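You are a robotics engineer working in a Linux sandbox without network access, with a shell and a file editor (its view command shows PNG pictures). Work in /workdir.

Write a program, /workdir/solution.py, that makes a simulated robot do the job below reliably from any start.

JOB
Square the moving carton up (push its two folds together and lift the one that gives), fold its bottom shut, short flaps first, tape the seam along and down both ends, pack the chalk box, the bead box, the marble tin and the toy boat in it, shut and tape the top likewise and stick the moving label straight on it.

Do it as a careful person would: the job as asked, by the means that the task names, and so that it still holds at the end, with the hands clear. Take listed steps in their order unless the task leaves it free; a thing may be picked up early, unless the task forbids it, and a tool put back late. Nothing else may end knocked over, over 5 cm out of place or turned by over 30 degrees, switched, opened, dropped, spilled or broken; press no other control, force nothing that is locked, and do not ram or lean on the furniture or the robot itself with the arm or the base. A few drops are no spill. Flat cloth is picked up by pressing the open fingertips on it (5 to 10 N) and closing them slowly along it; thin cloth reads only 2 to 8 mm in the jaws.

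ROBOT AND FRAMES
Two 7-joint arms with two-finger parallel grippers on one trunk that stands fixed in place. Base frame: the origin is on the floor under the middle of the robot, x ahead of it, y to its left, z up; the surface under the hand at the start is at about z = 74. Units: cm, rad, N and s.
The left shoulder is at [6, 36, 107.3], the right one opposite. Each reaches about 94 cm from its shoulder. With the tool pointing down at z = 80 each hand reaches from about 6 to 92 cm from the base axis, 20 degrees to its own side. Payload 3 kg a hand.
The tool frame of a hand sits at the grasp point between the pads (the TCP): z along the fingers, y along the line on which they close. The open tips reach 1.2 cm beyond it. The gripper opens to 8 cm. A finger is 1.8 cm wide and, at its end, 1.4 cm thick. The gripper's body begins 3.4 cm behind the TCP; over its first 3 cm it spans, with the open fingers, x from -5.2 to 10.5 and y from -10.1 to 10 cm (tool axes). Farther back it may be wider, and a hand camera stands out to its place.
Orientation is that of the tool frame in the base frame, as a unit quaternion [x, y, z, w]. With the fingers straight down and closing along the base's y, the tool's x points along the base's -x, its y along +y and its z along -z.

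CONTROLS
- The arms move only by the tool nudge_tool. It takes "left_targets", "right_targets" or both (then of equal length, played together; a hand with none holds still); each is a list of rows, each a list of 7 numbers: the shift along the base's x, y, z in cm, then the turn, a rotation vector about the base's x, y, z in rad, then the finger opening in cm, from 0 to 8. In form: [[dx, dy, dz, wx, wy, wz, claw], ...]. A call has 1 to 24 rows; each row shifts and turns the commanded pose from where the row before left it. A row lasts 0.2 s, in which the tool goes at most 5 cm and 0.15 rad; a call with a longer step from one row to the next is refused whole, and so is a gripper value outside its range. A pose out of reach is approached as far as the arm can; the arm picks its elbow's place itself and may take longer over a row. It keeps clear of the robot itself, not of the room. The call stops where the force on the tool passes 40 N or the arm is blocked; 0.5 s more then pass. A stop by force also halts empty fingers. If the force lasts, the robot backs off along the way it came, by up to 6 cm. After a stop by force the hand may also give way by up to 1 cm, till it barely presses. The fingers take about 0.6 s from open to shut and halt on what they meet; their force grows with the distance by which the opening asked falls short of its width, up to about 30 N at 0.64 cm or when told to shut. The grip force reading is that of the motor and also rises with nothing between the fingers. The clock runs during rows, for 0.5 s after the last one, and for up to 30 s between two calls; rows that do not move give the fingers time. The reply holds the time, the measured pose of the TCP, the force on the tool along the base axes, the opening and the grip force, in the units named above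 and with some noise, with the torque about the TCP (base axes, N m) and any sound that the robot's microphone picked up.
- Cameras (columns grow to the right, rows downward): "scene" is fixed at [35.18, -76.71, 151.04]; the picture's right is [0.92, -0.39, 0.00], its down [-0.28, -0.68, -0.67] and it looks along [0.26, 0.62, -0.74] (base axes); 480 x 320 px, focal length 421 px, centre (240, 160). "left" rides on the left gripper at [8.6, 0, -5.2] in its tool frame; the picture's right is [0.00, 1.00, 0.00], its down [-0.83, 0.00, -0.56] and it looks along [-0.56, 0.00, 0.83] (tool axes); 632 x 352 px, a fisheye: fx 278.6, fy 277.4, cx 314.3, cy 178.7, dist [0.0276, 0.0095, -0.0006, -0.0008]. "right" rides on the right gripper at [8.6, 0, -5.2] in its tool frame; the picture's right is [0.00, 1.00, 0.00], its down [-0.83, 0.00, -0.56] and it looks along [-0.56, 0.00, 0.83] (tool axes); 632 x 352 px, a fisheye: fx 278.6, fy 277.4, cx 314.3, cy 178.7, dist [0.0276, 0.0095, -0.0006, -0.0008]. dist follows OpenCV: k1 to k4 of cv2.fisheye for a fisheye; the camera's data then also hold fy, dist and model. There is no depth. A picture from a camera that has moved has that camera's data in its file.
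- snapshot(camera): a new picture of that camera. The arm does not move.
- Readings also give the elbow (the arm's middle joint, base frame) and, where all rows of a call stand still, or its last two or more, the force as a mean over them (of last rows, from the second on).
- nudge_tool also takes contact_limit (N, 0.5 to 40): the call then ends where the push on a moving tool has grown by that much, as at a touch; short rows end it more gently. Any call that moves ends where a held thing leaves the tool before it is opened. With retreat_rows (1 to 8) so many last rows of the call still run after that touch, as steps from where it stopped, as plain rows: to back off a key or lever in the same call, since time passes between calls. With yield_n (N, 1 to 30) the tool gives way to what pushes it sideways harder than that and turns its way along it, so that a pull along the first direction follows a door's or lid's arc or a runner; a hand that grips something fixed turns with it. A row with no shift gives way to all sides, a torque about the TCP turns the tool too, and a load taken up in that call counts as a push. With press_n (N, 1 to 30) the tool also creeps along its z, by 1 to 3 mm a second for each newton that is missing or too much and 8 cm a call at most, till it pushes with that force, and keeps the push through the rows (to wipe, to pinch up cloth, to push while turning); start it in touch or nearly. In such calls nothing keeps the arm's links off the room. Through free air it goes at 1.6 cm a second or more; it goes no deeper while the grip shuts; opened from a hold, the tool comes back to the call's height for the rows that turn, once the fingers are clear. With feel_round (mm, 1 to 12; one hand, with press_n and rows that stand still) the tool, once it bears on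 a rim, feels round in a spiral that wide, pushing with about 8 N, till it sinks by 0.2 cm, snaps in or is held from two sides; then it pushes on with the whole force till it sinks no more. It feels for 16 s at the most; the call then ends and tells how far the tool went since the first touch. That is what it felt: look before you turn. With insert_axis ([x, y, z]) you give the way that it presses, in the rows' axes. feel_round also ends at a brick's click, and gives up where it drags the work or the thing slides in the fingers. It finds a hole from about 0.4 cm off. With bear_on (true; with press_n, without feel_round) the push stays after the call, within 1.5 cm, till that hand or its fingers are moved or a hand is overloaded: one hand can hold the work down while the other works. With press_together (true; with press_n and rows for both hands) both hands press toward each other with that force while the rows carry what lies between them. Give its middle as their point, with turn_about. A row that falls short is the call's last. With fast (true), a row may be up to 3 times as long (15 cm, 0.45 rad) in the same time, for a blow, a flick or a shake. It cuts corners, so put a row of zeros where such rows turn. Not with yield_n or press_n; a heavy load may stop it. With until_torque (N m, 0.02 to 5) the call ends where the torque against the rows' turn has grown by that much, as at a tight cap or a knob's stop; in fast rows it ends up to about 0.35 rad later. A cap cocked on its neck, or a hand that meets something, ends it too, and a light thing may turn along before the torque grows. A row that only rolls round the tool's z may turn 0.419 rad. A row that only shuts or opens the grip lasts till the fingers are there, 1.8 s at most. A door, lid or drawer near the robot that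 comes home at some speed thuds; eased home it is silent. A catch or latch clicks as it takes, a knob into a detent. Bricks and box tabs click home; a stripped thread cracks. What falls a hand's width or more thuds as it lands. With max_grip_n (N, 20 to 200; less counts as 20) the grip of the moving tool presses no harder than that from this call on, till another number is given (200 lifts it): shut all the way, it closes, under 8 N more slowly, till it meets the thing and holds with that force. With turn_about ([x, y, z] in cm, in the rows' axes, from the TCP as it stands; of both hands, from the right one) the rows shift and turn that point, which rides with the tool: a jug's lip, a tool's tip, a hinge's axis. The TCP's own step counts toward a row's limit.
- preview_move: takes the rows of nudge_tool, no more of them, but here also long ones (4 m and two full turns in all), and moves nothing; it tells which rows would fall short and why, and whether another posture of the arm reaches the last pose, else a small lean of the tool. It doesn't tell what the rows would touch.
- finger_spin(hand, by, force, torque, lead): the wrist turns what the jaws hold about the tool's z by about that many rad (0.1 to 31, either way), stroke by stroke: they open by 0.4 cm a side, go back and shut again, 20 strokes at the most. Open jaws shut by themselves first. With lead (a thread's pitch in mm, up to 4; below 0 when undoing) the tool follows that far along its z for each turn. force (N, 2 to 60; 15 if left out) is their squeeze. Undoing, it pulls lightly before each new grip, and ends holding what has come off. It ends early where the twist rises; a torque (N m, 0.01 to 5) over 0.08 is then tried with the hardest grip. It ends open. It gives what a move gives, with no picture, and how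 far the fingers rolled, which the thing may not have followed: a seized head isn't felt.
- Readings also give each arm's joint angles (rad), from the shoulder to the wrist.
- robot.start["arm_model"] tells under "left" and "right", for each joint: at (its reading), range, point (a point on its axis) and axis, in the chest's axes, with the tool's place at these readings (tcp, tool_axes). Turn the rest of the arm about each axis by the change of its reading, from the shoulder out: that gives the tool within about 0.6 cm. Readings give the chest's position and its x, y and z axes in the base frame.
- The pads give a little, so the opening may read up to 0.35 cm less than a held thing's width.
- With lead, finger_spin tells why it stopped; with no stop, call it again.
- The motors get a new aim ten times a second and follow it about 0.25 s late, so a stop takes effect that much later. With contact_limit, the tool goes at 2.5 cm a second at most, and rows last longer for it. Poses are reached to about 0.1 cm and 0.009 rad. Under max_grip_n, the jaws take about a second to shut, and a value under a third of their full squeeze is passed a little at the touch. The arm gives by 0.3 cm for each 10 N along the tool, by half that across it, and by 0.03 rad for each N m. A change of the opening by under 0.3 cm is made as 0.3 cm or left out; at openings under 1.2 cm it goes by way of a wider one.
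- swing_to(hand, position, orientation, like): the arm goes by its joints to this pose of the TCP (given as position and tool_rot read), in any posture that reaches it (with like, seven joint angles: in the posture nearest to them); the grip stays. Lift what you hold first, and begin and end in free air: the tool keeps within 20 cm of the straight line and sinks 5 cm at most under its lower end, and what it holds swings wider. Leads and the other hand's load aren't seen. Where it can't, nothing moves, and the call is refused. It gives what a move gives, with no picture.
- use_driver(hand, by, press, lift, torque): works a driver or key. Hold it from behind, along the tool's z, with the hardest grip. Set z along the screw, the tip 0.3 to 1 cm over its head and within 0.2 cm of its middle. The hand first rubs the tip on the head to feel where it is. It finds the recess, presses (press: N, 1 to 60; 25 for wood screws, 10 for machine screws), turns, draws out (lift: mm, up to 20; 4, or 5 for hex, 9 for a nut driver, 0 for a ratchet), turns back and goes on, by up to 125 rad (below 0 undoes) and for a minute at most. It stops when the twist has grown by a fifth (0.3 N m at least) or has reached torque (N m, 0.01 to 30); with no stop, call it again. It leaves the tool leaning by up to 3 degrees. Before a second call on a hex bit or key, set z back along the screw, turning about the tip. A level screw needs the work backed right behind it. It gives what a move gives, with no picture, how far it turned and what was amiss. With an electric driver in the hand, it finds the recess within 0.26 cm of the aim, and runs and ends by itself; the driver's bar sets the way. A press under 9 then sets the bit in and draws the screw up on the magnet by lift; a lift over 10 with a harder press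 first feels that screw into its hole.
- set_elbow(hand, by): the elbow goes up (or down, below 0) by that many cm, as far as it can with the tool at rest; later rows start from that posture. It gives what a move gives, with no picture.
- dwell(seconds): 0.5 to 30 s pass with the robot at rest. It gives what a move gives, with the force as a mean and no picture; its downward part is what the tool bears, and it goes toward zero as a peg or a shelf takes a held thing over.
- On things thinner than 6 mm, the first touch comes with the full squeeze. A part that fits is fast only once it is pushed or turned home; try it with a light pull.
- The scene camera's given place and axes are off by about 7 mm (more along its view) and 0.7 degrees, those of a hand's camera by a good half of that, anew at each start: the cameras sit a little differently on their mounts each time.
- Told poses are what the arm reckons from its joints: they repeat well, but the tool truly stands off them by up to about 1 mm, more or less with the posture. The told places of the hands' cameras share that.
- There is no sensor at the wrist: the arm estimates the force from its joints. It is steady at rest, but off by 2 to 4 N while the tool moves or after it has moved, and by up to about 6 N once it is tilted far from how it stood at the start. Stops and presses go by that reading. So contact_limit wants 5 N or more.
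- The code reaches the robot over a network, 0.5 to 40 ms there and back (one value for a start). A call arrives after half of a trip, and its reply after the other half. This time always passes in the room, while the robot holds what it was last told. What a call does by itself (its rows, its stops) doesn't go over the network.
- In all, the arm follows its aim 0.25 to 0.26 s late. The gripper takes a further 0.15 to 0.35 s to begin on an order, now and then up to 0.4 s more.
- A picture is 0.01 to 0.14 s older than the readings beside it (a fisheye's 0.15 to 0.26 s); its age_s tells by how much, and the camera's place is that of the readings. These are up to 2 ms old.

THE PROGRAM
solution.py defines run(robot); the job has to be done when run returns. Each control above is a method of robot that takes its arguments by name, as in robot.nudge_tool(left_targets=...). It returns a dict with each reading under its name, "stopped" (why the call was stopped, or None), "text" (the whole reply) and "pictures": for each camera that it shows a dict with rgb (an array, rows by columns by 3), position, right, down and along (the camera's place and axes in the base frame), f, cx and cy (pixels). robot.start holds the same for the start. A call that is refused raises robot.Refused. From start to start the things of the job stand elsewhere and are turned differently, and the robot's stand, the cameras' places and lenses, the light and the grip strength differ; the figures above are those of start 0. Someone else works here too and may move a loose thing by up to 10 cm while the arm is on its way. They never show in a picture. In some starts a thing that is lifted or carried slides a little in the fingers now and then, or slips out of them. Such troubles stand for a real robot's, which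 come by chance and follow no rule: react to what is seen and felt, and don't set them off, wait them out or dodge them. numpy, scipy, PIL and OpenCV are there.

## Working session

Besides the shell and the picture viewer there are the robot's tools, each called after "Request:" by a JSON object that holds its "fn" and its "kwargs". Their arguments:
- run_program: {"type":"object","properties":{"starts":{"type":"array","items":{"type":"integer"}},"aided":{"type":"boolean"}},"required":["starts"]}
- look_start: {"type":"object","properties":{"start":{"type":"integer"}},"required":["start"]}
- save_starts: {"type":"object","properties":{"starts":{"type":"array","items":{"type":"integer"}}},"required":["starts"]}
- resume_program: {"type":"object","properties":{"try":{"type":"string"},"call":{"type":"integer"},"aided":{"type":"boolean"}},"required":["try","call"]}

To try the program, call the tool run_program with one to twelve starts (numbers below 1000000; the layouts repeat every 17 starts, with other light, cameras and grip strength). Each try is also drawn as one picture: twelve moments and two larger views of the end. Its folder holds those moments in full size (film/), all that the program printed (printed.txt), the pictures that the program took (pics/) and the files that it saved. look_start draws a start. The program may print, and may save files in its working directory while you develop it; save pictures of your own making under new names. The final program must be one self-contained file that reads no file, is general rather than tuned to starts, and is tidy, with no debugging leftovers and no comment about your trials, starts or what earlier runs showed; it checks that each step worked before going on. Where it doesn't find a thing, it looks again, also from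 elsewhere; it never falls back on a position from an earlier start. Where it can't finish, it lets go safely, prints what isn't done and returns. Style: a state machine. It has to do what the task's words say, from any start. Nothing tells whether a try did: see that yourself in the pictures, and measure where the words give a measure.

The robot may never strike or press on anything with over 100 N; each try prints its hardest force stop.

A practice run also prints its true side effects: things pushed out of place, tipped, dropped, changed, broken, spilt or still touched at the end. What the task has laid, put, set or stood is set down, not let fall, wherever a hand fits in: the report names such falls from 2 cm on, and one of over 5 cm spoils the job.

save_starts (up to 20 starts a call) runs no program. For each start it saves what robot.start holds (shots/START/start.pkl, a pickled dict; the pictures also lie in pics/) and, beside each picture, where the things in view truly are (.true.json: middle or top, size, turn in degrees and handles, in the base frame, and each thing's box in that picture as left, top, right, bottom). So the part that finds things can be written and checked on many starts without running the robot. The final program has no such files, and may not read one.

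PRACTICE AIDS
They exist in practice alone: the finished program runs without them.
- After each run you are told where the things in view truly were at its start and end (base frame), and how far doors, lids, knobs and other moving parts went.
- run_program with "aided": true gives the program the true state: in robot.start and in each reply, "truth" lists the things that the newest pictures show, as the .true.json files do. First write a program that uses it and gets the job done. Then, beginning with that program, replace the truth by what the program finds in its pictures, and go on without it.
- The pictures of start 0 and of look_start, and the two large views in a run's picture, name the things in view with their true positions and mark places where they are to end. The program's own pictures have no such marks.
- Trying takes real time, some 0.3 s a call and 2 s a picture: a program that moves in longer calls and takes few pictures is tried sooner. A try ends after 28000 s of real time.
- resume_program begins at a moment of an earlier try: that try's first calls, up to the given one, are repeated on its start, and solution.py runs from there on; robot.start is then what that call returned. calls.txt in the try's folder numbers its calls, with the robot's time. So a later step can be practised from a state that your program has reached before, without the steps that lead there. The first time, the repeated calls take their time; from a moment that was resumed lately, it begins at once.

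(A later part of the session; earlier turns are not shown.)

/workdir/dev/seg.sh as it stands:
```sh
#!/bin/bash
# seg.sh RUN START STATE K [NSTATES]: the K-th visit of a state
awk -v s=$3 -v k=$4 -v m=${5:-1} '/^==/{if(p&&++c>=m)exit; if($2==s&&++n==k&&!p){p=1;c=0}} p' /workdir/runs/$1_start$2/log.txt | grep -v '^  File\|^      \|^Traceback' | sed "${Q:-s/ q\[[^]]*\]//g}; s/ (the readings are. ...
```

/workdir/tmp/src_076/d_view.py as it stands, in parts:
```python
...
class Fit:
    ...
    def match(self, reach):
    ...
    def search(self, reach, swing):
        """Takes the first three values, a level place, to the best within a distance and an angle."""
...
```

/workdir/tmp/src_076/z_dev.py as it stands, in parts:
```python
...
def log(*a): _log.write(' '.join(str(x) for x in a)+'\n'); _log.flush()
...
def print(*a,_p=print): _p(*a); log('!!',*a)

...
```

View /workdir/runs/077_start307/404_hold_shut_r.png

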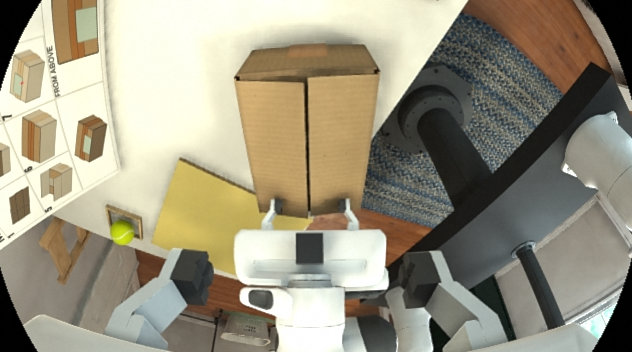

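```bash
cd /workdir && cat > tmp/t30.py <<'E'
import re,glob,sys
for d in sorted(glob.glob('runs/%s_start*'%sys.argv[1])):
    st='';out=[];cur=[]
    for l in open(d+'/log.txt').read().split('\n')+['== end']:
        if l.startswith('=='):
            Z=[re.search(r'L\[\S+ \S+ (\S+)\] F\[\S+ \S+ (\S+)\]',x) for x in cur if re.match(r'#\d+ \d+s (sw )?L\[',x)]
            if st=='tape' and len(cur)>10: out.append('T '+' '.join('%s(%s)'%z.groups() for z in Z[:3]))
            if st=='hold_shut': out.append('\n    H '+' '.join('%s(%s)'%z.groups() for z in Z[-4:])+(' sw' if any(' sw L' in x for x in cur) else '   '))
            st=l.split()[1]; cur=[]
        else: cur.append(l)
    print(d[5:],*out)
E
python3 tmp/t30.py 077; grep -n "RIM\b\|CARD =\|CARD," src/*.py | head -5; W=200 bash dev/seg.sh 077 307 fold_long 2 1
```

```text
077_start300 
    H 106.6(-0.5) 101.1(2.0) 94.7(2.8) 93.4(7.4)    T 96.6(-0.8) 94.6(-1.1) 93.4(9.4) 
    H 99.2(0.2) 93.7(1.1) 87.2(2.1) 86.1(10.1)    T 89.2(-0.9) 87.2(0.6) 86.0(9.0)
077_start301 
    H 106.6(1.3) 101.1(0.2) 94.6(1.8) 93.5(9.1)    T 96.5(-0.8) 94.5(-0.2) 93.4(8.3) 
    H 99.2(0.8) 93.7(-1.2) 87.3(3.5) 86.2(7.3)    T 89.3(-0.3) 87.2(1.3) 86.0(9.8)
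077_start302 
    H 106.4(1.2) 100.9(1.8) 94.5(3.5) 93.4(11.9)    T 96.4(3.1) 94.4(2.4) 93.4(17.5) 
    H 99.2(0.8) 93.6(2.0) 87.3(4.6) 86.0(10.8)    T 89.2(0.4) 87.2(2.4) 86.0(12.8)
077_start303 
    H 106.5(0.9) 101.0(-0.6) 94.6(2.5) 93.4(9.1)    T 96.5(-1.5) 94.5(-0.6) 93.3(9.8) 
    H 99.2(-0.8) 93.6(0.3) 87.2(2.3) 86.0(8.3)    T 89.1(-0.9) 87.1(-0.3) 85.9(10.7)
077_start304 
    H 106.6(-2.5) 101.0(-2.6) 94.7(-0.2) 93.5(5.5)    T 96.5(1.2) 94.5(2.2) 93.4(11.2) 
    H 99.2(-1.4) 93.7(-0.4) 87.3(1.8) 86.1(8.4)    T 89.2(2.5) 87.2(2.2) 86.0(10.9)
077_start305 
    H 106.5(0.9) 101.0(0.7) 94.7(3.8) 93.5(14.0)    T 96.5(0.9) 94.5(1.1) 93.4(13.7) 
    H 99.3(-0.1) 93.8(1.1) 87.4(4.6) 86.1(7.3)    T 89.3(1.6) 87.2(0.4) 85.9(8.7)
077_start306 
    H 106.5(2.7) 101.0(0.1) 94.6(5.2) 93.5(12.3)    T 96.5(3.1) 94.6(2.9) 93.4(16.0) 
    H 99.4(-0.3) 93.9(-0.1) 87.5(3.9) 86.2(5.7)    T 89.4(2.0) 87.4(3.4) 86.0(10.5)
077_start307 
    H 106.4(0.9) 100.9(0.8) 94.5(4.9) 93.4(10.5)    T 96.4(-0.1) 94.4(-0.9) 93.3(11.1) 
    H 99.6(0.7) 94.1(2.0) 87.7(4.4) 86.4(7.0)    T 89.5(-1.0) 87.6(-0.6) 86.0(0.1) 
    H 99.5(1.9) 94.1(0.3) 87.5(1.3) 86.2(4.6)    T 89.6(-0.6) 87.6(-0.8) 86.0(0.4)
077_start308 
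    H 106.6(-0.4) 101.1(-0.9) 94.7(1.8) 93.5(6.9)    T 96.5(-3.6) 94.6(-3.0) 93.3(6.9) 
    H 99.3(0.9) 93.9(-2.6) 87.4(1.3) 86.2(6.4)    T 89.3(-3.2) 87.3(-3.1) 86.0(3.2)
077_start309
077_start310 
    H 106.5(0.9) 101.1(0.7) 94.6(4.4) 93.5(9.9)    T 96.5(1.7) 94.5(1.7) 93.4(11.0) 
    H 99.2(-1.4) 93.6(0.9) 87.2(3.8) 86.1(8.3)    T 89.2(1.3) 87.1(2.0) 86.0(10.9)
077_start311 
    H 106.5(0.3) 101.0(0.4) 94.7(3.2) 93.5(9.7)    T 96.5(-0.7) 94.6(1.9) 93.4(10.5) 
    H 99.2(1.5) 93.7(0.6) 87.2(4.7) 86.2(9.8)    T 89.2(0.7) 87.2(1.2) 86.0(9.9)
src/a_geom.py:22:WALL, FLAP, CARD = 10.1, 7.6, 0.35      # the carton is 22 by 15 inside
src/a_geom.py:23:RIM = {True: 17.7, False: 10.35}        # height of its upper creases, bottom up or not
src/d_view.py:319:    middle = box(0, 0, RIM[bottom_up] - WALL / 2)
src/p_job.py:108:            arms.move({hand: [pose, raised(pose, max(0, TABLE + RIM[True] + 13 - pose[0][2]) * UP)]
src/p_job.py:114:        return RIM[self.bottom_up]
== fold_long 383 480s
#386 484s L[76.2 2.2 95.0] F[0.6 0.8 -0.6] o0.0 R[59.2 -13.0 99.5] F[3.1 0.6 2.5] o8.0 
#387 484s L[76.3 2.3 91.0] F[-0.7 -0.5 -0.7] o0.0 R[59.2 -12.9 90.6] F[1.1 -0.4 2.0] o8.0 
   confirm carton [63.3 -11.1 115.1 92.3 -62.8 58.2 -64.4 60.2]
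   fit [63.3 -10.7 114.9 89.6 -61.4 58.4 -62.0 60.1] 0.79
   A bbf=90 btf=-65 bw=92 ftf=-62 lbf=90 ltf=49 lw=88 rtf=54 rw=88 ([70.2, -7.8, 79.2], -65.0, 90) [63.2, -11.0, 74.8]
#390 486s L[76.2 2.2 88.0] F[-0.2 1.0 -1.3] o0.0 R[59.2 -12.9 85.2] F[0.1 -0.7 7.5] o8.0 
#391 490s L[63.8 -3.7 88.5] F[-1.5 2.8 3.3] o0.0 
#392 493s R[50.1 -24.3 87.8] F[1.1 1.1 3.1] o0.0 
#393 495s L[63.5 -3.9 86.6] F[-2.8 -1.2 7.1] o0.0 
#394 500s R[62.9 -18.3 86.3] F[3.9 -0.6 10.3] o0.0 
#395 502s L[63.7 5.2 99.4] F[-2.0 -0.1 0.3] o0.0 
```

```bash
cd /workdir && sed -n 395,400p runs/077_start307/calls.txt | cut -c1-400; grep -n "sw L\|out of reach\|short\|^==" runs/077_start307/log.txt | cut -c1-200 | sed -n 1,120p
```

```text
395 501.8 s nudge_tool
396 501.8 s preview_move
397 504.5 s nudge_tool
398 505.6 s nudge_tool
399 507.7 s nudge_tool
400 509.2 s nudge_tool
1:== survey 0 0s
3:#2 4s sw L[50.4 54.5 103.6] F[0.6 0.8 -1.1] o8.0 q[-1.35 0.13 1.07 2.04 -0.30 1.45 -0.01] 
4:#3 6s sw L[48.0 22.0 116.0] F[-1.3 1.1 0.5] o8.0 q[-1.60 0.54 2.12 2.06 -0.33 1.57 0.66] 
29:== place_flat 22 23s
40:== check_flat 35 41s
51:== open_up 45 47s
64:== check_flat 59 80s
73:== stand_up 64 82s
89:== square 80 103s
104:== check_open 93 128s
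109:== fold_short 98 129s
118:== check_open 107 140s
123:== fold_long 112 141s
135:== hold_shut 124 161s
145:== take_gun 133 172s
172:== aim_gun 148 187s
180:== tape 152 195s
217:== return_gun 188 252s
234:== check_seam 198 265s
239:== turn_over 203 268s
241:#206 273s sw L[55.5 8.1 102.7] F[-0.5 -0.6 3.5] o8.0 q[-1.14 0.53 1.58 2.52 -0.14 -0.00 -0.65] 
258:== check_open 223 302s
260:#226 307s sw L[58.1 7.5 109.3] F[0.1 0.3 1.5] o8.0 q[-0.88 0.48 1.52 1.94 -0.47 1.09 -0.28] 
267:== spread 233 313s
279:== check_open 246 333s
284:== spread 251 336s
292:== check_open 259 347s
297:== take_toy 264 348s
313:== pack_toy 276 360s
326:== check_toy 286 376s
328:== take_toy 289 377s
344:== pack_toy 301 391s
357:== check_toy 311 405s
359:== take_toy 314 407s
375:== pack_toy 326 420s
388:== check_toy 336 435s
390:== take_toy 339 436s
406:== pack_toy 351 448s
419:== check_toy 361 462s
421:== check_open 364 463s
426:== fold_short 369 466s
435:== check_open 378 479s
440:== fold_long 383 480s
452:== hold_shut 395 502s
462:== take_gun 404 514s
489:== aim_gun 419 529s
497:== tape 423 537s
538:== return_gun 463 602s
555:== check_seam 473 616s
561:== hold_shut 478 619s
571:== take_gun 487 628s
598:== aim_gun 502 642s
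606:== tape 506 650s
609:== take_gun 507 652s
610:== return_gun 507 652s
629:== take_gun 520 668s
656:== aim_gun 535 680s
664:== tape 539 688s
697:== return_gun 571 744s
715:== take_gun 582 760s
743:== return_gun 597 772s
760:== check_seam 607 782s
766:== take_label 612 786s
783:== stick_label 623 805s
805:== press_label 642 830s
811:#650 836s sw L[59.3 -6.2 98.7] F[0.8 1.3 -0.7] o8.0 q[-0.21 0.91 1.23 1.56 -0.88 1.30 0.04] 
824:== check_label 664 857s
825:#666 preview right hand would fall short: row 1 (row 1: the arm would meet the other arm; short by 0.7 cm and 0.0 rad; no clear posture reaches the last pose from here; it does with the tool turne
833:== give_up 670 860s
```

```bash
cd /workdir && sed -n 258,440p runs/077_start307/log.txt | grep "^#\|^==" | grep "L\[\|==" | cut -c1-130; echo; grep -A400 "== turn_over" runs/077_start300/log.txt | grep "^#\|^==" | grep "L\[\|==" | cut -c1-130 | sed -n 14,45p
```

```text
== check_open 223 302s
#225 303s L[55.0 6.7 102.8] F[1.2 -0.5 2.2] o8.0 q[-0.41 -0.04 0.94 2.36 1.35 0.43 1.42] R[72.1 -29.1 102.8] F[0.1 0.8 2.7] o8.0 q
#226 307s sw L[58.1 7.5 109.3] F[0.1 0.3 1.5] o8.0 q[-0.88 0.48 1.52 1.94 -0.47 1.09 -0.28] 
#227 307s L[58.0 7.4 109.3] F[-0.1 0.5 1.3] o8.0 q[-0.87 0.48 1.52 1.95 -0.48 1.08 -0.28] 
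#231 313s L[58.0 -0.6 107.7] F[0.7 2.2 0.5] o8.0 q[-0.50 0.53 1.29 1.81 -0.53 1.09 -0.16] R[69.0 -21.8 107.8] F[1.8 -1.5 2.3] o8.0
== spread 233 313s
#235 315s L[58.1 7.3 109.3] F[0.9 0.0 0.2] o8.0 q[-0.87 0.47 1.52 1.95 -0.46 1.07 -0.29] R[69.0 -29.8 109.3] F[2.3 0.6 1.7] o8.0 q
#237 318s L[65.1 12.3 103.0] F[-1.0 -0.1 -0.5] o0.0 q[-0.58 1.05 1.41 1.44 -0.67 1.62 -1.91] 
#241 324s L[65.1 -2.5 100.1] F[-0.8 -0.7 -1.5] o0.0 q[-0.16 1.15 1.29 1.11 -0.70 1.62 -1.81] R[55.8 -7.0 100.1] F[0.6 -1.5 1.7] o0
#242 325s L[65.1 -2.6 95.2] F[-1.5 1.4 -0.3] o0.0 q[-0.18 1.20 1.25 1.18 -0.73 1.53 -1.82] R[55.7 -7.0 95.1] F[1.8 -1.5 1.1] o0.0 
#245 331s L[71.6 0.5 83.2] F[2.4 1.6 4.7] o0.0 q[-0.10 1.31 1.08 1.09 -0.92 1.32 -1.89] R[49.4 -10.0 83.0] F[-1.9 -2.7 7.8] o0.0 q
#246 333s L[69.8 -0.3 98.8] F[-0.6 1.1 -0.6] o0.0 q[-0.08 1.17 1.20 0.96 -0.76 1.62 -1.91] R[51.0 -9.2 98.9] F[2.3 -0.5 0.0] o0.0 
== check_open 246 333s
#249 336s L[58.3 -0.2 107.8] F[0.1 1.9 0.8] o8.0 q[-0.53 0.57 1.33 1.81 -0.56 1.10 -0.17] R[68.6 -21.9 107.8] F[0.4 -0.6 1.7] o8.0
== spread 251 336s
#254 338s L[59.6 -4.0 100.0] F[0.3 0.9 0.6] o0.0 q[-0.46 0.69 1.19 1.93 -0.72 0.67 -0.08] R[66.8 -18.9 99.9] F[1.8 -0.5 2.4] o0.0 
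#255 339s L[59.6 -4.0 95.0] F[0.1 -1.5 -0.8] o0.0 q[-0.39 0.75 1.09 1.95 -0.81 0.59 -0.04] R[66.8 -18.9 94.9] F[1.3 -0.2 1.8] o0.0
#258 344s L[56.5 2.9 83.0] F[-1.1 3.5 1.3] o0.0 q[-0.34 0.78 0.89 2.05 -0.92 0.59 0.01] R[70.1 -25.8 83.0] F[3.6 -3.6 4.6] o0.0 q[
#259 347s L[57.3 1.2 99.0] F[0.7 0.6 0.1] o0.0 q[-0.62 0.61 1.27 2.07 -0.66 0.70 -0.13] R[69.2 -24.1 98.9] F[1.2 -0.6 0.8] o0.0 q[
== check_open 259 347s
#262 348s L[58.0 -0.6 107.8] F[1.0 1.2 0.2] o8.0 q[-0.52 0.56 1.32 1.81 -0.55 1.10 -0.17] R[68.4 -22.3 107.7] F[1.6 -0.2 1.7] o8.0
== take_toy 264 348s
#267 351s L[68.8 23.4 106.1] F[1.0 0.1 -0.2] o8.0 q[-0.48 0.62 1.07 1.55 -0.91 1.59 -0.88] R[74.6 -35.8 101.0] F[1.9 -0.4 2.4] o0.
#270 352s L[78.0 15.0 89.6] F[0.9 3.2 -0.2] o7.4 q[-0.11 1.08 0.86 1.13 -1.13 1.44 -1.01] 
#272 354s L[78.2 15.1 82.1] F[1.0 1.7 0.3] o7.4 q[-0.10 1.20 0.83 1.11 -1.19 1.35 -0.98] 
#273 356s L[78.2 15.1 77.6] F[0.7 2.5 0.1] o7.4 q[-0.07 1.27 0.78 1.07 -1.21 1.30 -0.97] 
#275 358s L[78.2 15.2 77.6] F[0.8 2.9 -0.3] o5.4 q[-0.07 1.26 0.78 1.07 -1.21 1.30 -0.97] 
#276 360s L[78.2 15.1 96.5] F[1.6 2.0 -2.1] o5.4 q[-0.12 1.02 0.92 1.09 -1.11 1.54 -1.07] 
== pack_toy 276 360s
#278 363s L[64.0 -10.9 94.0] F[1.2 1.8 -0.3] o5.4 q[0.06 0.99 1.04 1.40 -1.27 1.28 -1.40] 
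#281 365s L[64.2 -11.0 85.0] F[3.6 2.4 0.0] o5.4 q[0.11 1.11 0.95 1.39 -1.36 1.19 -1.33] 
#283 368s L[64.1 -11.0 79.0] F[2.4 2.9 -1.0] o5.4 q[0.14 1.21 0.91 1.34 -1.42 1.13 -1.30] 
#284 371s L[64.1 -10.9 77.1] F[2.4 2.2 0.2] o5.4 q[0.15 1.24 0.88 1.32 -1.44 1.11 -1.29] 
#285 374s L[64.0 -11.1 77.1] F[2.2 2.9 1.1] o6.1 q[0.16 1.24 0.88 1.32 -1.44 1.11 -1.29] 
#286 376s L[64.1 -11.0 94.1] F[0.6 1.2 -0.1] o6.1 q[0.07 1.00 1.05 1.39 -1.28 1.29 -1.40] 
== check_toy 286 376s
#288 377s L[63.4 -11.3 95.1] F[1.0 2.5 -0.3] o8.0 q[0.07 0.98 1.06 1.40 -1.26 1.31 -1.39] 
== take_toy 289 377s
#292 380s L[68.8 23.2 106.2] F[1.5 2.1 -0.2] o8.0 q[-0.48 0.63 1.07 1.55 -0.92 1.59 -0.87] R[74.8 -35.8 101.0] F[2.8 -1.1 1.0] o0.
#295 382s L[72.9 37.2 90.5] F[1.3 1.5 -1.5] o7.0 q[-0.79 0.85 1.01 1.70 -1.01 1.13 -1.21] 
#297 384s L[73.0 37.5 83.1] F[-0.7 1.9 -0.5] o7.0 q[-0.73 0.96 0.91 1.68 -1.11 1.04 -1.16] 
#298 387s L[72.9 37.5 78.5] F[1.2 2.1 -0.1] o7.0 q[-0.69 1.02 0.84 1.66 -1.16 0.99 -1.13] 
#300 389s L[73.0 37.4 78.6] F[1.1 1.9 -0.3] o4.9 q[-0.69 1.02 0.85 1.66 -1.16 0.99 -1.13] 
#301 391s L[72.9 37.4 97.5] F[1.4 2.6 -0.8] o4.9 q[-0.84 0.76 1.10 1.67 -0.93 1.23 -1.27] 
== pack_toy 301 391s
#303 393s L[59.9 -6.1 96.0] F[2.3 3.3 -1.1] o4.9 q[0.16 1.01 1.04 1.19 -1.04 1.76 -1.62] 
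#306 395s L[60.1 -6.2 87.1] F[1.5 2.7 -0.1] o4.9 q[0.16 1.12 0.99 1.23 -1.10 1.64 -1.57] 
#308 398s L[60.1 -6.1 81.0] F[1.8 2.7 -0.8] o4.9 q[0.19 1.20 0.92 1.22 -1.13 1.56 -1.55] 
#309 401s L[60.1 -6.1 79.1] F[1.8 2.1 -1.9] o4.9 q[0.20 1.22 0.90 1.21 -1.14 1.54 -1.54] 
#310 403s L[60.1 -6.1 79.1] F[1.9 2.3 -1.0] o5.7 q[0.20 1.23 0.90 1.21 -1.14 1.54 -1.54] 
#311 405s L[60.1 -6.1 96.1] F[1.7 1.4 -0.8] o5.7 q[0.16 1.01 1.04 1.19 -1.04 1.76 -1.62] 
== check_toy 311 405s
#313 407s L[63.4 -11.4 95.2] F[3.4 0.8 1.2] o8.0 q[0.07 0.98 1.05 1.39 -1.25 1.30 -1.40] 
== take_toy 314 407s
#317 410s L[68.7 23.4 106.3] F[0.6 0.8 0.3] o8.0 q[-0.48 0.61 1.06 1.56 -0.90 1.58 -0.88] R[75.0 -35.8 101.0] F[1.4 0.3 2.4] o0.0 
#320 412s L[71.6 27.1 90.8] F[2.0 2.9 0.3] o7.4 q[-0.74 0.86 1.09 1.79 -1.10 1.06 -1.57] 
#322 414s L[71.7 27.0 83.3] F[1.5 1.2 0.3] o7.4 q[-0.66 0.96 0.96 1.77 -1.19 0.96 -1.51] 
#323 416s L[71.7 27.0 78.7] F[0.7 1.5 0.0] o7.4 q[-0.62 1.03 0.91 1.74 -1.26 0.92 -1.48] 
#325 418s L[71.7 27.1 78.7] F[0.8 1.5 -0.1] o5.3 q[-0.62 1.03 0.91 1.74 -1.26 0.92 -1.48] 
#326 420s L[71.6 27.1 97.7] F[1.1 1.5 -0.8] o5.3 q[-0.79 0.77 1.18 1.76 -0.99 1.15 -1.64] 
== pack_toy 326 420s
#328 423s L[65.4 -17.3 96.4] F[0.6 1.9 -0.3] o5.3 q[0.02 1.07 1.10 1.36 -1.22 0.93 -1.38] 
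#331 425s L[65.5 -17.4 87.5] F[-0.3 0.4 0.9] o5.3 q[0.07 1.18 0.99 1.34 -1.29 0.81 -1.35] 
#333 428s L[65.5 -17.4 81.5] F[0.8 0.6 0.0] o5.3 q[0.10 1.27 0.94 1.29 -1.36 0.75 -1.32] 
#334 431s L[65.5 -17.4 79.7] F[0.3 1.9 3.9] o5.3 q[0.12 1.30 0.92 1.27 -1.36 0.73 -1.32] 
#335 432s L[65.5 -17.4 79.8] F[0.0 2.1 6.0] o6.0 q[0.12 1.30 0.92 1.27 -1.36 0.74 -1.32] 
#336 435s L[65.5 -17.4 96.5] F[2.1 0.9 1.1] o6.1 q[0.02 1.08 1.11 1.35 -1.22 0.94 -1.40] 
== check_toy 336 435s
#338 436s L[63.7 -11.5 95.3] F[3.0 -0.3 0.4] o8.0 q[0.09 0.95 1.00 1.39 -1.21 1.26 -1.42] 
== take_toy 339 436s
#342 438s L[68.7 23.4 106.3] F[-0.4 2.1 -0.1] o8.0 q[-0.43 0.56 0.97 1.56 -0.84 1.54 -0.90] R[74.8 -36.1 101.0] F[-0.6 -0.8 1.1] o
#345 440s L[80.7 29.7 89.2] F[1.9 0.9 1.3] o6.0 q[-0.38 1.01 0.82 1.26 -1.02 1.25 -1.22] 
#347 442s L[81.0 29.2 81.6] F[1.4 1.4 0.3] o6.0 q[-0.34 1.14 0.78 1.22 -1.10 1.18 -1.19] 
#348 444s L[80.9 29.3 77.2] F[1.2 2.4 -0.7] o6.0 q[-0.31 1.21 0.73 1.18 -1.12 1.12 -1.17] 
#350 446s L[80.9 29.3 77.1] F[1.3 2.3 -0.8] o4.0 q[-0.31 1.21 0.73 1.18 -1.11 1.12 -1.17] 
#351 448s L[80.9 29.3 96.1] F[0.6 3.0 -2.1] o4.0 q[-0.37 0.94 0.85 1.21 -0.96 1.35 -1.28] 
== pack_toy 351 448s
#353 450s L[64.0 -11.3 96.1] F[1.3 2.6 -1.0] o4.0 q[0.07 0.96 1.02 1.35 -1.12 1.28 -1.50] 
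#356 452s L[63.7 -11.3 87.1] F[0.9 1.1 0.3] o4.0 q[0.10 1.07 0.95 1.37 -1.21 1.18 -1.43] 
#358 455s L[63.7 -11.3 81.2] F[1.2 2.5 -0.3] o3.9 q[0.14 1.15 0.88 1.35 -1.25 1.10 -1.40] 
#359 458s L[63.6 -11.3 79.3] F[0.6 2.2 3.6] o3.9 q[0.14 1.19 0.89 1.34 -1.29 1.09 -1.38] 
#360 460s L[63.6 -11.3 79.2] F[0.0 2.1 0.9] o4.7 q[0.14 1.20 0.89 1.33 -1.28 1.09 -1.39] 
#361 462s L[63.7 -11.2 96.2] F[0.4 3.4 0.1] o4.7 q[0.07 0.96 1.03 1.36 -1.11 1.28 -1.49] 
== check_toy 361 462s
#363 463s L[63.4 -11.4 95.3] F[2.0 1.3 0.5] o8.0 q[0.10 0.93 0.99 1.41 -1.20 1.26 -1.42] 
== check_open 364 463s
#367 466s L[58.4 -0.5 108.0] F[-0.2 0.3 0.4] o8.0 q[-0.51 0.56 1.31 1.79 -0.54 1.11 -0.19] R[68.3 -22.3 107.7] F[1.5 -0.7 0.9] o8.
== fold_short 369 466s
#372 469s L[54.2 7.8 93.8] F[-0.8 1.0 1.6] o0.0 q[-0.62 0.55 1.21 2.13 -0.66 0.92 -0.15] R[72.1 -30.2 93.5] F[2.0 -0.4 1.8] o0.0 q
#373 470s L[54.2 7.8 89.8] F[0.0 0.7 -0.2] o0.0 q[-0.54 0.60 1.11 2.14 -0.74 0.85 -0.10] R[72.1 -30.2 89.4] F[2.1 -0.4 1.9] o0.0 q
#376 475s L[60.4 -5.3 85.5] F[1.8 0.2 3.6] o0.0 q[-0.06 0.93 0.89 1.62 -0.83 1.00 -0.03] R[65.9 -17.0 85.2] F[0.3 0.5 8.3] o0.0 q[
#377 478s L[60.3 -5.1 88.1] F[0.6 2.3 -0.2] o0.0 q[-0.08 0.89 0.91 1.63 -0.79 1.03 -0.04] R[66.0 -17.3 87.8] F[2.1 -0.3 0.6] o0.0 
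#378 479s L[58.2 -0.5 98.0] F[-0.1 0.9 -0.2] o0.0 q[-0.32 0.66 1.10 1.79 -0.66 1.11 -0.12] R[68.1 -21.8 97.8] F[1.2 0.9 1.3] o0.0 
== check_open 378 479s
#381 480s L[58.1 -0.3 108.1] F[-0.3 1.5 -0.1] o7.9 q[-0.52 0.54 1.30 1.80 -0.52 1.10 -0.20] R[68.2 -22.1 107.8] F[2.4 0.5 1.7] o8.
== fold_long 383 480s

#235 321s L[48.5 5.6 102.6] F[-1.3 -1.4 -0.9] o8.0 q[-0.17 -0.22 0.82 2.51 1.55 0.40 1.42] R[67.6 -26.9 102.7] F[-0.9 2.1 -1.5] o8
== check_open 235 321s
#237 322s L[48.4 6.7 102.9] F[-0.9 -1.2 -0.4] o8.0 q[-0.22 -0.27 0.84 2.53 1.56 0.44 1.41] R[67.7 -28.0 102.9] F[-1.7 4.1 -1.2] o8
#238 324s sw L[50.3 5.4 102.7] F[0.2 0.2 -1.5] o8.0 q[-0.75 -0.03 1.29 2.22 0.33 0.89 0.73] 
#239 326s sw L[52.0 7.7 109.3] F[0.1 -0.3 1.6] o8.0 q[-1.10 0.61 1.82 2.13 -0.62 1.11 -0.05] 
#240 327s L[51.8 7.7 109.3] F[0.5 -0.6 1.5] o8.0 q[-1.11 0.61 1.82 2.13 -0.62 1.11 -0.04] 
#244 333s L[51.8 -0.3 107.7] F[0.0 0.3 -1.7] o8.0 q[-0.75 0.52 1.57 2.01 -0.57 1.06 0.02] R[64.1 -20.9 107.8] F[-0.9 -0.2 -2.3] o8
== spread 246 333s
#248 335s L[51.9 7.6 109.3] F[0.6 -1.5 -0.4] o8.0 q[-1.11 0.60 1.82 2.14 -0.61 1.10 -0.05] R[64.1 -28.9 109.4] F[0.2 2.1 -2.1] o8.
#250 338s L[58.8 12.5 103.0] F[-0.5 -0.8 1.3] o0.0 q[-0.79 1.12 1.59 1.74 -0.74 1.56 -1.71] 
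#254 344s L[58.8 -2.4 100.1] F[0.6 -0.1 0.6] o0.0 q[-0.38 1.17 1.46 1.50 -0.77 1.50 -1.59] R[49.8 -7.4 100.2] F[-1.7 -1.7 -0.7] o0
#255 345s L[58.8 -2.4 95.1] F[1.0 -0.8 1.0] o0.0 q[-0.38 1.20 1.40 1.54 -0.80 1.42 -1.60] R[49.7 -7.4 95.0] F[-0.6 0.7 1.1] o0.0 q
#258 351s L[65.2 1.1 83.3] F[3.3 1.5 5.7] o0.0 q[-0.32 1.28 1.19 1.48 -1.04 1.25 -1.64] R[43.5 -10.8 83.0] F[-3.5 -1.2 4.5] o0.0 q
#259 353s L[63.5 0.2 98.9] F[0.3 -1.3 -1.6] o0.0 q[-0.35 1.15 1.40 1.40 -0.84 1.51 -1.66] R[45.1 -9.9 98.9] F[-1.2 0.0 -1.0] o0.0 
== check_open 259 353s
#262 356s L[51.8 -0.5 107.9] F[1.1 -1.1 0.4] o8.0 q[-0.73 0.59 1.59 1.99 -0.64 1.10 0.04] R[63.4 -21.7 107.8] F[-1.5 0.6 -1.8] o8.
== spread 264 356s
#267 358s L[53.6 -4.0 100.0] F[1.1 -1.6 0.9] o0.0 q[-0.60 0.67 1.35 2.11 -0.85 0.65 0.16] R[61.7 -18.4 99.9] F[-1.8 0.3 -1.0] o0.0
#268 360s L[53.7 -3.9 95.0] F[0.2 -0.9 3.0] o0.0 q[-0.50 0.70 1.21 2.12 -0.95 0.56 0.22] R[61.7 -18.4 95.0] F[-1.0 0.0 -0.7] o0.0 
#271 365s L[50.0 2.6 83.1] F[-2.1 3.2 3.6] o0.0 q[-0.42 0.73 0.98 2.23 -1.06 0.56 0.28] R[65.4 -25.1 83.1] F[1.4 -3.7 1.9] o0.0 q[
#272 368s L[50.9 1.0 99.0] F[0.8 -1.3 -0.8] o0.0 q[-0.79 0.61 1.48 2.25 -0.79 0.70 0.12] R[64.5 -23.4 98.9] F[-0.1 2.0 -2.1] o0.0 
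== check_open 272 368s
#275 369s L[51.8 -0.8 107.9] F[2.0 -1.0 0.6] o8.0 q[-0.73 0.57 1.58 1.99 -0.61 1.09 0.03] R[63.5 -21.7 107.8] F[-0.5 0.7 -1.6] o8.
== take_toy 277 369s
#280 372s L[61.9 27.3 106.2] F[1.2 0.4 -0.3] o8.0 q[-0.93 0.57 1.44 1.88 -0.94 1.55 -0.80] R[70.6 -35.1 101.1] F[-1.3 0.4 -0.7] o0
#283 375s L[52.3 20.2 89.7] F[1.2 0.2 -0.1] o7.4 q[-0.78 0.63 1.15 2.11 -0.48 1.21 0.60] 
#285 376s L[52.4 19.8 82.1] F[-0.3 -1.1 0.8] o7.4 q[-0.67 0.78 1.00 2.10 -0.61 1.10 0.65] 
#286 379s L[52.5 19.9 77.7] F[0.8 -0.4 0.1] o7.4 q[-0.59 0.85 0.90 2.07 -0.67 1.03 0.67] 
#288 381s L[52.5 19.9 77.7] F[0.7 -0.3 0.1] o5.4 q[-0.59 0.85 0.90 2.07 -0.67 1.03 0.67] 
#289 383s L[52.4 19.9 96.7] F[0.4 0.1 -2.8] o5.4 q[-0.89 0.54 1.30 2.06 -0.38 1.34 0.56] 
== pack_toy 289 383s
#291 387s L[58.2 -10.9 94.1] F[0.4 -0.1 -1.6] o5.4 q[-0.02 0.98 1.17 1.57 -1.32 1.36 -1.20] 
```

```bash
cd /workdir && sed -n 555,570p runs/077_start307/log.txt | cut -c1-170; echo ...; sed -n 598,628p runs/077_start307/log.txt | cut -c1-170; echo ...; sed -n 697,840p runs/077_start307/log.txt | grep -v "^#.* R\[" | cut -c1-220
```

```text
== check_seam 473 616s
#476 619s L[58.7 0.2 108.1] F[-0.5 1.4 0.2] o8.0 q[-0.49 0.49 1.24 1.80 -0.46 1.08 -0.25] R[68.7 -21.6 107.7] F[0.0 0.0 0.1] o8.0 q[-0.81 0.79 1.38 1.60 -0.65 1.39 -1.39]
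   fit [64.7 -13.0 117.5 91.8 87.4 80.2 85.8 77.5] 0.85
   fit [64.7 -13.0 117.5 91.7 88.3 76.9 86.7 78.6] 0.84
   A bbf=90 btf=86 bw=92 ftf=86 lbf=90 ltf=90 lw=88 rtf=90 rw=88 ([71.5, -9.4, 79.2], -63.0, 90) [64.6, -12.8, 74.8]
!! No tape is seen on the carton's left end
== hold_shut 478 619s
#480 621s L[62.6 -5.4 99.5] F[1.1 0.2 1.9] o8.0 q[-0.33 0.69 1.05 1.85 -0.65 0.60 -0.12] 
#481 622s L[62.6 -5.4 94.1] F[-0.3 0.5 0.3] o8.0 q[-0.26 0.75 0.94 1.86 -0.72 0.50 -0.09] 
#482 624s L[61.3 -6.1 87.5] F[0.3 -0.1 1.3] o8.0 q[-0.16 0.82 0.82 1.87 -0.83 0.38 0.01] 
#483 626s L[61.3 -6.1 86.2] F[-0.1 0.0 4.6] o8.0 q[-0.14 0.84 0.79 1.86 -0.84 0.36 0.01] 
#484 627s R[71.5 -26.9 119.7] F[1.5 0.0 1.2] o8.0 q[-0.70 0.76 1.35 1.18 -0.61 1.71 -1.54] 
#486 628s R[70.3 -23.6 107.8] F[1.9 -1.9 2.5] o8.0 q[-0.80 0.82 1.35 1.54 -0.67 1.42 -1.47] 
   fit [64.9 -12.8 116.9 92.7 90.1 86.8 85.8 86.3] 0.89
   fit [64.9 -12.7 116.9 92.8 89.7 86.4 85.6 86.4] 0.89
   A bbf=90 btf=86 bw=92 fbf=90 ftf=86 lbf=90 ltf=90 lw=88 rtf=90 ([71.5, -9.4, 79.2], -63.0, 90) [64.6, -12.8, 74.8]
...
== aim_gun 502 642s
#503 646s sw R[74.4 -39.0 114.6] F[-0.2 -0.5 -2.9] o2.2 q[-1.34 1.01 1.52 1.77 0.00 0.80 -1.50] 
#504 647s sw R[79.9 -42.0 102.9] F[0.8 -0.2 -1.0] o2.2 q[-1.22 1.12 1.32 1.81 0.25 0.36 -0.71] 
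   fit [0.3 0.1 1.8] 0.43
   fit [1.0 -0.0 -7.5] 0.09
   fit [0.2 0.1 2.3] 0.42
   gun err centre [-0.1 0.3 -0.1] handle [-0.3 -0.0 -0.2]
#506 650s R[78.4 -39.0 91.7] F[1.5 -0.5 -1.5] o2.2 q[-1.19 1.32 1.26 1.88 0.23 0.20 -0.86] 
== tape 506 650s
!! In tape: the right arm cannot follow the seam
#507 652s R[78.4 -39.0 104.7] F[-0.7 -0.5 -2.5] o2.2 q[-1.25 1.09 1.37 1.91 0.28 0.27 -0.68] 
== take_gun 507 652s
== return_gun 507 652s
#508 655s sw R[74.8 -37.9 109.5] F[1.0 0.3 -1.9] o2.2 q[-1.36 0.94 1.45 2.02 -0.41 0.31 -1.61] 
#509 657s sw R[68.5 -42.4 99.9] F[1.3 0.8 -2.4] o2.2 q[-1.37 0.60 1.29 2.15 -1.08 0.50 -2.54] 
#510 658s R[68.5 -42.4 99.9] F[2.1 -0.6 -2.2] o2.2 q[-1.38 0.61 1.29 2.15 -1.08 0.49 -2.54] 
#512 658s R[68.6 -42.4 99.9] F[2.8 0.1 -1.8] o2.2 q[-1.38 0.61 1.29 2.15 -1.08 0.49 -2.55] 
   fit [0.2 0.1 2.7] 0.43
   fit [0.5 -0.1 -5.8] 0.12
   fit [0.1 0.1 3.1] 0.43
   gun err centre [0.2 -0.1 -0.1] handle [0.1 0.1 0.3]
#514 661s R[68.6 -42.4 80.9] F[0.0 -1.1 -1.8] o2.2 q[-0.99 0.87 0.78 2.00 -1.74 0.30 -2.04] 
#515 663s R[68.6 -42.5 78.0] F[2.0 0.6 1.0] o2.2 q[-0.95 0.94 0.74 1.95 -1.83 0.30 -1.97] 
#516 664s R[68.7 -42.4 78.2] F[1.9 -0.2 4.2] o7.0 q[-0.95 0.93 0.74 1.96 -1.80 0.30 -2.00] 
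#517 665s R[65.7 -42.4 83.2] F[1.7 0.9 2.1] o7.0 q[-1.05 0.76 0.81 2.11 -1.73 0.27 -2.01] 
#518 666s sw R[68.6 -42.4 93.0] F[-0.2 -1.4 0.2] o7.0 q[-1.20 0.66 1.05 2.13 -1.31 0.37 -2.36] 
#519 668s sw R[68.7 -42.4 102.0] F[1.7 -0.3 1.1] o7.0 q[-1.41 0.57 1.33 2.15 -1.02 0.49 -2.58] 
   fit [68.8 -42.2 -0.3] 0.86
   fit [61.1 -42.2 179.6] 0.67
   fit [68.8 -42.2 -0.0] 0.78
   gun centre [73.8 -40.5 74.0] -0.0
...
== return_gun 571 744s
   fit [0.2 0.0 0.1] 0.02
   fit [-0.6 0.0 -15.6] 0.02
   fit [-0.1 -0.0 14.0] 0.01
   fit [69.0 -41.5 -19.0] 0.92
   fit [61.6 -39.1 161.9] 0.64
   fit [69.0 -41.5 -19.0] 0.85
   gun centre [74.2 -41.6 74.0] -19.0
   T red tape gun {'centre': [74.2, -41.6, 78.0], 'yaw': -18.0, 'tilt': 0, 'handles': [[64.8, -40.3, 78.0]]}
!! In return_gun: the tape gun is not back in its place
== take_gun 582 760s
   fit [69.2 -41.4 -18.7] 0.88
   fit [61.9 -39.0 161.8] 0.62
   fit [69.2 -41.4 -18.8] 0.81
   gun centre [74.4 -41.4 74.0] -18.8
   T red tape gun {'centre': [74.2, -41.6, 78.0], 'yaw': -18.0, 'tilt': 0, 'handles': [[64.8, -40.3, 78.0]]}
   fit [69.0 -41.4 -18.1] 0.72
   fit [61.6 -39.0 161.9] 0.76
   fit [69.0 -41.4 -18.2] 0.67
   gun centre [74.2 -41.4 74.0] -18.2
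   T red tape gun {'centre': [74.2, -41.6, 78.0], 'yaw': -18.0, 'tilt': 0, 'handles': [[64.8, -40.3, 78.0]]}
   confirm tape gun [69.0 -41.4 -18.2]
   fit [69.3 -41.5 -18.2] 0.45
   A bbf=90 bw=92 ltf=90 rbf=90 rw=88 ([71.2, -9.0, 79.2], -63.0, 90) [64.4, -12.5, 74.8]
   T red tape gun {'centre': [74.2, -41.6, 78.0], 'yaw': -18.0, 'tilt': 0, 'handles': [[64.8, -40.4, 78.0]]}
   fit [0.2 0.0 0.0] 0.45
   fit [0.9 -0.0 -6.8] 0.10
   fit [0.2 0.1 1.2] 0.44
   gun err centre [0.3 -0.2 -0.0] handle [0.2 -0.0 0.0]
== return_gun 597 772s
   fit [0.2 0.1 1.5] 0.42
   fit [0.8 -0.0 -4.2] 0.15
   fit [0.2 0.1 2.0] 0.44
   gun err centre [0.2 -0.0 -0.1] handle [0.2 -0.0 0.2]
   fit [68.7 -41.9 -0.6] 0.91
   fit [61.0 -41.8 179.3] 0.66
   fit [68.7 -41.9 -0.3] 0.81
   gun centre [73.7 -40.2 74.0] -0.3
   T red tape gun {'centre': [73.7, -40.4, 78.0], 'yaw': 0.0, 'tilt': 0, 'handles': [[64.3, -42.1, 78.0]]}
== check_seam 607 782s
   fit [64.5 -12.7 117.7 91.9 88.4 79.1 86.0 80.2] 0.85
   fit [64.5 -12.7 117.7 91.9 88.1 84.0 86.4 80.9] 0.85
   A btf=86 bw=92 ftf=86 lbf=90 ltf=90 lw=88 rtf=90 rw=88 ([71.2, -9.0, 79.2], -63.0, 90) [64.4, -12.5, 74.8]
!! No tape is seen on the carton's left end
== take_label 612 786s
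   T moving label {'centre': [80.7, -58.0, 82.6], 'yaw': -90.0, 'tilt': 0}
   fit [80.9 -58.0 0.4] 0.87
   fit [88.4 -57.9 180.2] 0.46
   confirm label [80.9 -58.0 0.4]
   T moving label {'centre': [80.7, -58.0, 82.6], 'yaw': -90.0, 'tilt': 0}
   fit [81.1 -57.7 0.1] 0.86
   A btf=86 bw=92 ftf=86 lbf=90 ltf=90 lw=88 ([71.2, -9.0, 79.2], -63.0, 90) [64.4, -12.5, 74.8]
   T moving label {'centre': [80.7, -58.0, 82.6], 'yaw': -90.0, 'tilt': 0}
   T label feeder {'centre': [83.3, -58.0, 78.8], 'yaw': -90.0, 'tilt': 0}
== stick_label 623 805s
#625 806s L[59.1 -1.4 108.0] F[0.5 1.9 0.7] o8.0 q[-0.38 0.48 1.15 1.75 -0.45 1.08 -0.20] 
   T moving label {'centre': [85.8, -58.0, 98.4], 'yaw': -90.0, 'tilt': 68}
   fit [64.5 -12.6 117.1 92.8 85.6 83.5 85.4 80.9] 0.88
   A btf=86 bw=92 ftf=86 lbf=90 ltf=90 lw=88 ([71.2, -9.0, 79.2], -63.0, 90) [64.4, -12.5, 74.8]
#629 808s L[56.4 -3.3 97.5] F[-0.1 0.0 1.5] o3.6 q[-0.39 0.54 1.07 2.06 -0.58 0.56 -0.09] 
   T moving label {'centre': [60.4, -12.0, 91.4], 'yaw': 26.0, 'tilt': 52}
   fit [0.9 0.1 -1.0 10.8] 0.87
   confirm carton [64.5 -12.6 117.1 92.8 85.6 83.5 85.4 80.9]
   T moving label {'centre': [60.4, -12.0, 91.4], 'yaw': 26.0, 'tilt': 52}
   fit [64.5 -12.7 117.1 92.4 85.4 81.4 85.7 85.5] 0.67
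   A bbf=90 btf=86 bw=92 fbf=90 ftf=86 lbf=90 ltf=90 lw=88 ([71.2, -9.0, 79.2], -63.0, 90) [64.4, -12.5, 74.8]
#638 821s L[59.9 -10.2 87.5] F[1.0 -1.2 1.1] o3.6 q[-0.02 0.82 0.70 1.87 -0.84 0.17 0.09] 
#639 823s L[60.0 -10.1 86.5] F[-0.2 -0.3 7.3] o3.6 q[-0.00 0.83 0.67 1.86 -0.85 0.14 0.10] 
== press_label 642 830s
   T moving label {'centre': [61.8, -14.7, 84.8], 'yaw': 27.0, 'tilt': 4}
   fit [64.5 -12.6 117.0 92.5 85.0 80.7 84.9 80.3] 0.89
   A bbf=90 btf=86 bw=92 fbf=90 ftf=86 lbf=90 ltf=90 lw=88 rtf=90 rw=88 ([71.2, -9.0, 79.2], -63.0, 90) [64.4, -12.5, 74.8]
#650 836s sw L[59.3 -6.2 98.7] F[0.8 1.3 -0.7] o8.0 q[-0.21 0.91 1.23 1.56 -0.88 1.30 0.04] 
#651 837s L[59.3 -6.1 98.7] F[0.9 1.6 -0.6] o3.6 q[-0.21 0.91 1.23 1.57 -0.88 1.30 0.03] 
#656 840s L[59.3 -10.0 87.9] F[-0.3 1.4 0.1] o3.6 q[-0.05 1.07 1.08 1.49 -0.99 1.18 0.09] 
#657 843s L[59.2 -10.0 86.9] F[0.7 -0.2 -1.3] o3.6 q[-0.05 1.08 1.06 1.50 -0.99 1.16 0.09] 
#658 845s L[60.0 -11.3 86.8] F[-0.1 0.5 -0.6] o3.6 q[0.00 1.12 1.06 1.42 -1.00 1.19 0.08] 
#659 847s L[60.7 -12.7 86.9] F[-1.0 1.1 0.0] o3.6 q[0.06 1.14 1.03 1.33 -0.98 1.21 0.06] 
#660 850s L[61.4 -14.1 86.8] F[0.4 0.4 0.2] o3.6 q[0.12 1.16 1.01 1.24 -0.97 1.23 0.04] 
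#661 852s L[62.2 -15.5 86.8] F[1.4 1.2 -1.2] o3.6 q[0.18 1.22 1.02 1.13 -0.99 1.28 0.01] 
#662 854s L[62.9 -16.9 86.9] F[0.0 0.3 -1.2] o3.6 q[0.25 1.25 1.00 1.00 -0.98 1.31 -0.02] 
#663 856s L[63.6 -18.3 86.8] F[0.3 0.3 -1.7] o3.6 q[0.35 1.30 0.98 0.83 -0.96 1.35 -0.07] 
#664 857s L[63.2 -17.7 93.9] F[0.9 1.9 -1.4] o3.6 q[0.31 1.18 1.00 0.89 -0.90 1.42 -0.07] 
== check_label 664 857s
#666 preview right hand would fall short: row 1 (row 1: the arm would meet the other arm; short by 0.7 cm and 0.0 rad; no clear posture reaches the last pose from here; it does with the tool turned by [0.087, 0.244, 0.01
   T moving label {'centre': [61.8, -14.7, 84.8], 'yaw': 27.0, 'tilt': 4}
   fit [64.6 -12.7 117.5 92.1 86.9 76.8 86.1 79.6] 0.85
   A btf=86 bw=92 ftf=86 lbf=90 ltf=90 lw=88 rtf=90 rw=88 ([71.2, -9.0, 79.2], -63.0, 90) [64.4, -12.5, 74.8]
   T moving label {'centre': [61.8, -14.7, 84.8], 'yaw': 27.0, 'tilt': 4}
   fit [58.4 -7.9 -63.8] 0.28
   fit [61.8 -14.7 116.7] 0.86
== give_up 670 860s
!! Not done: shutting and taping the top
```

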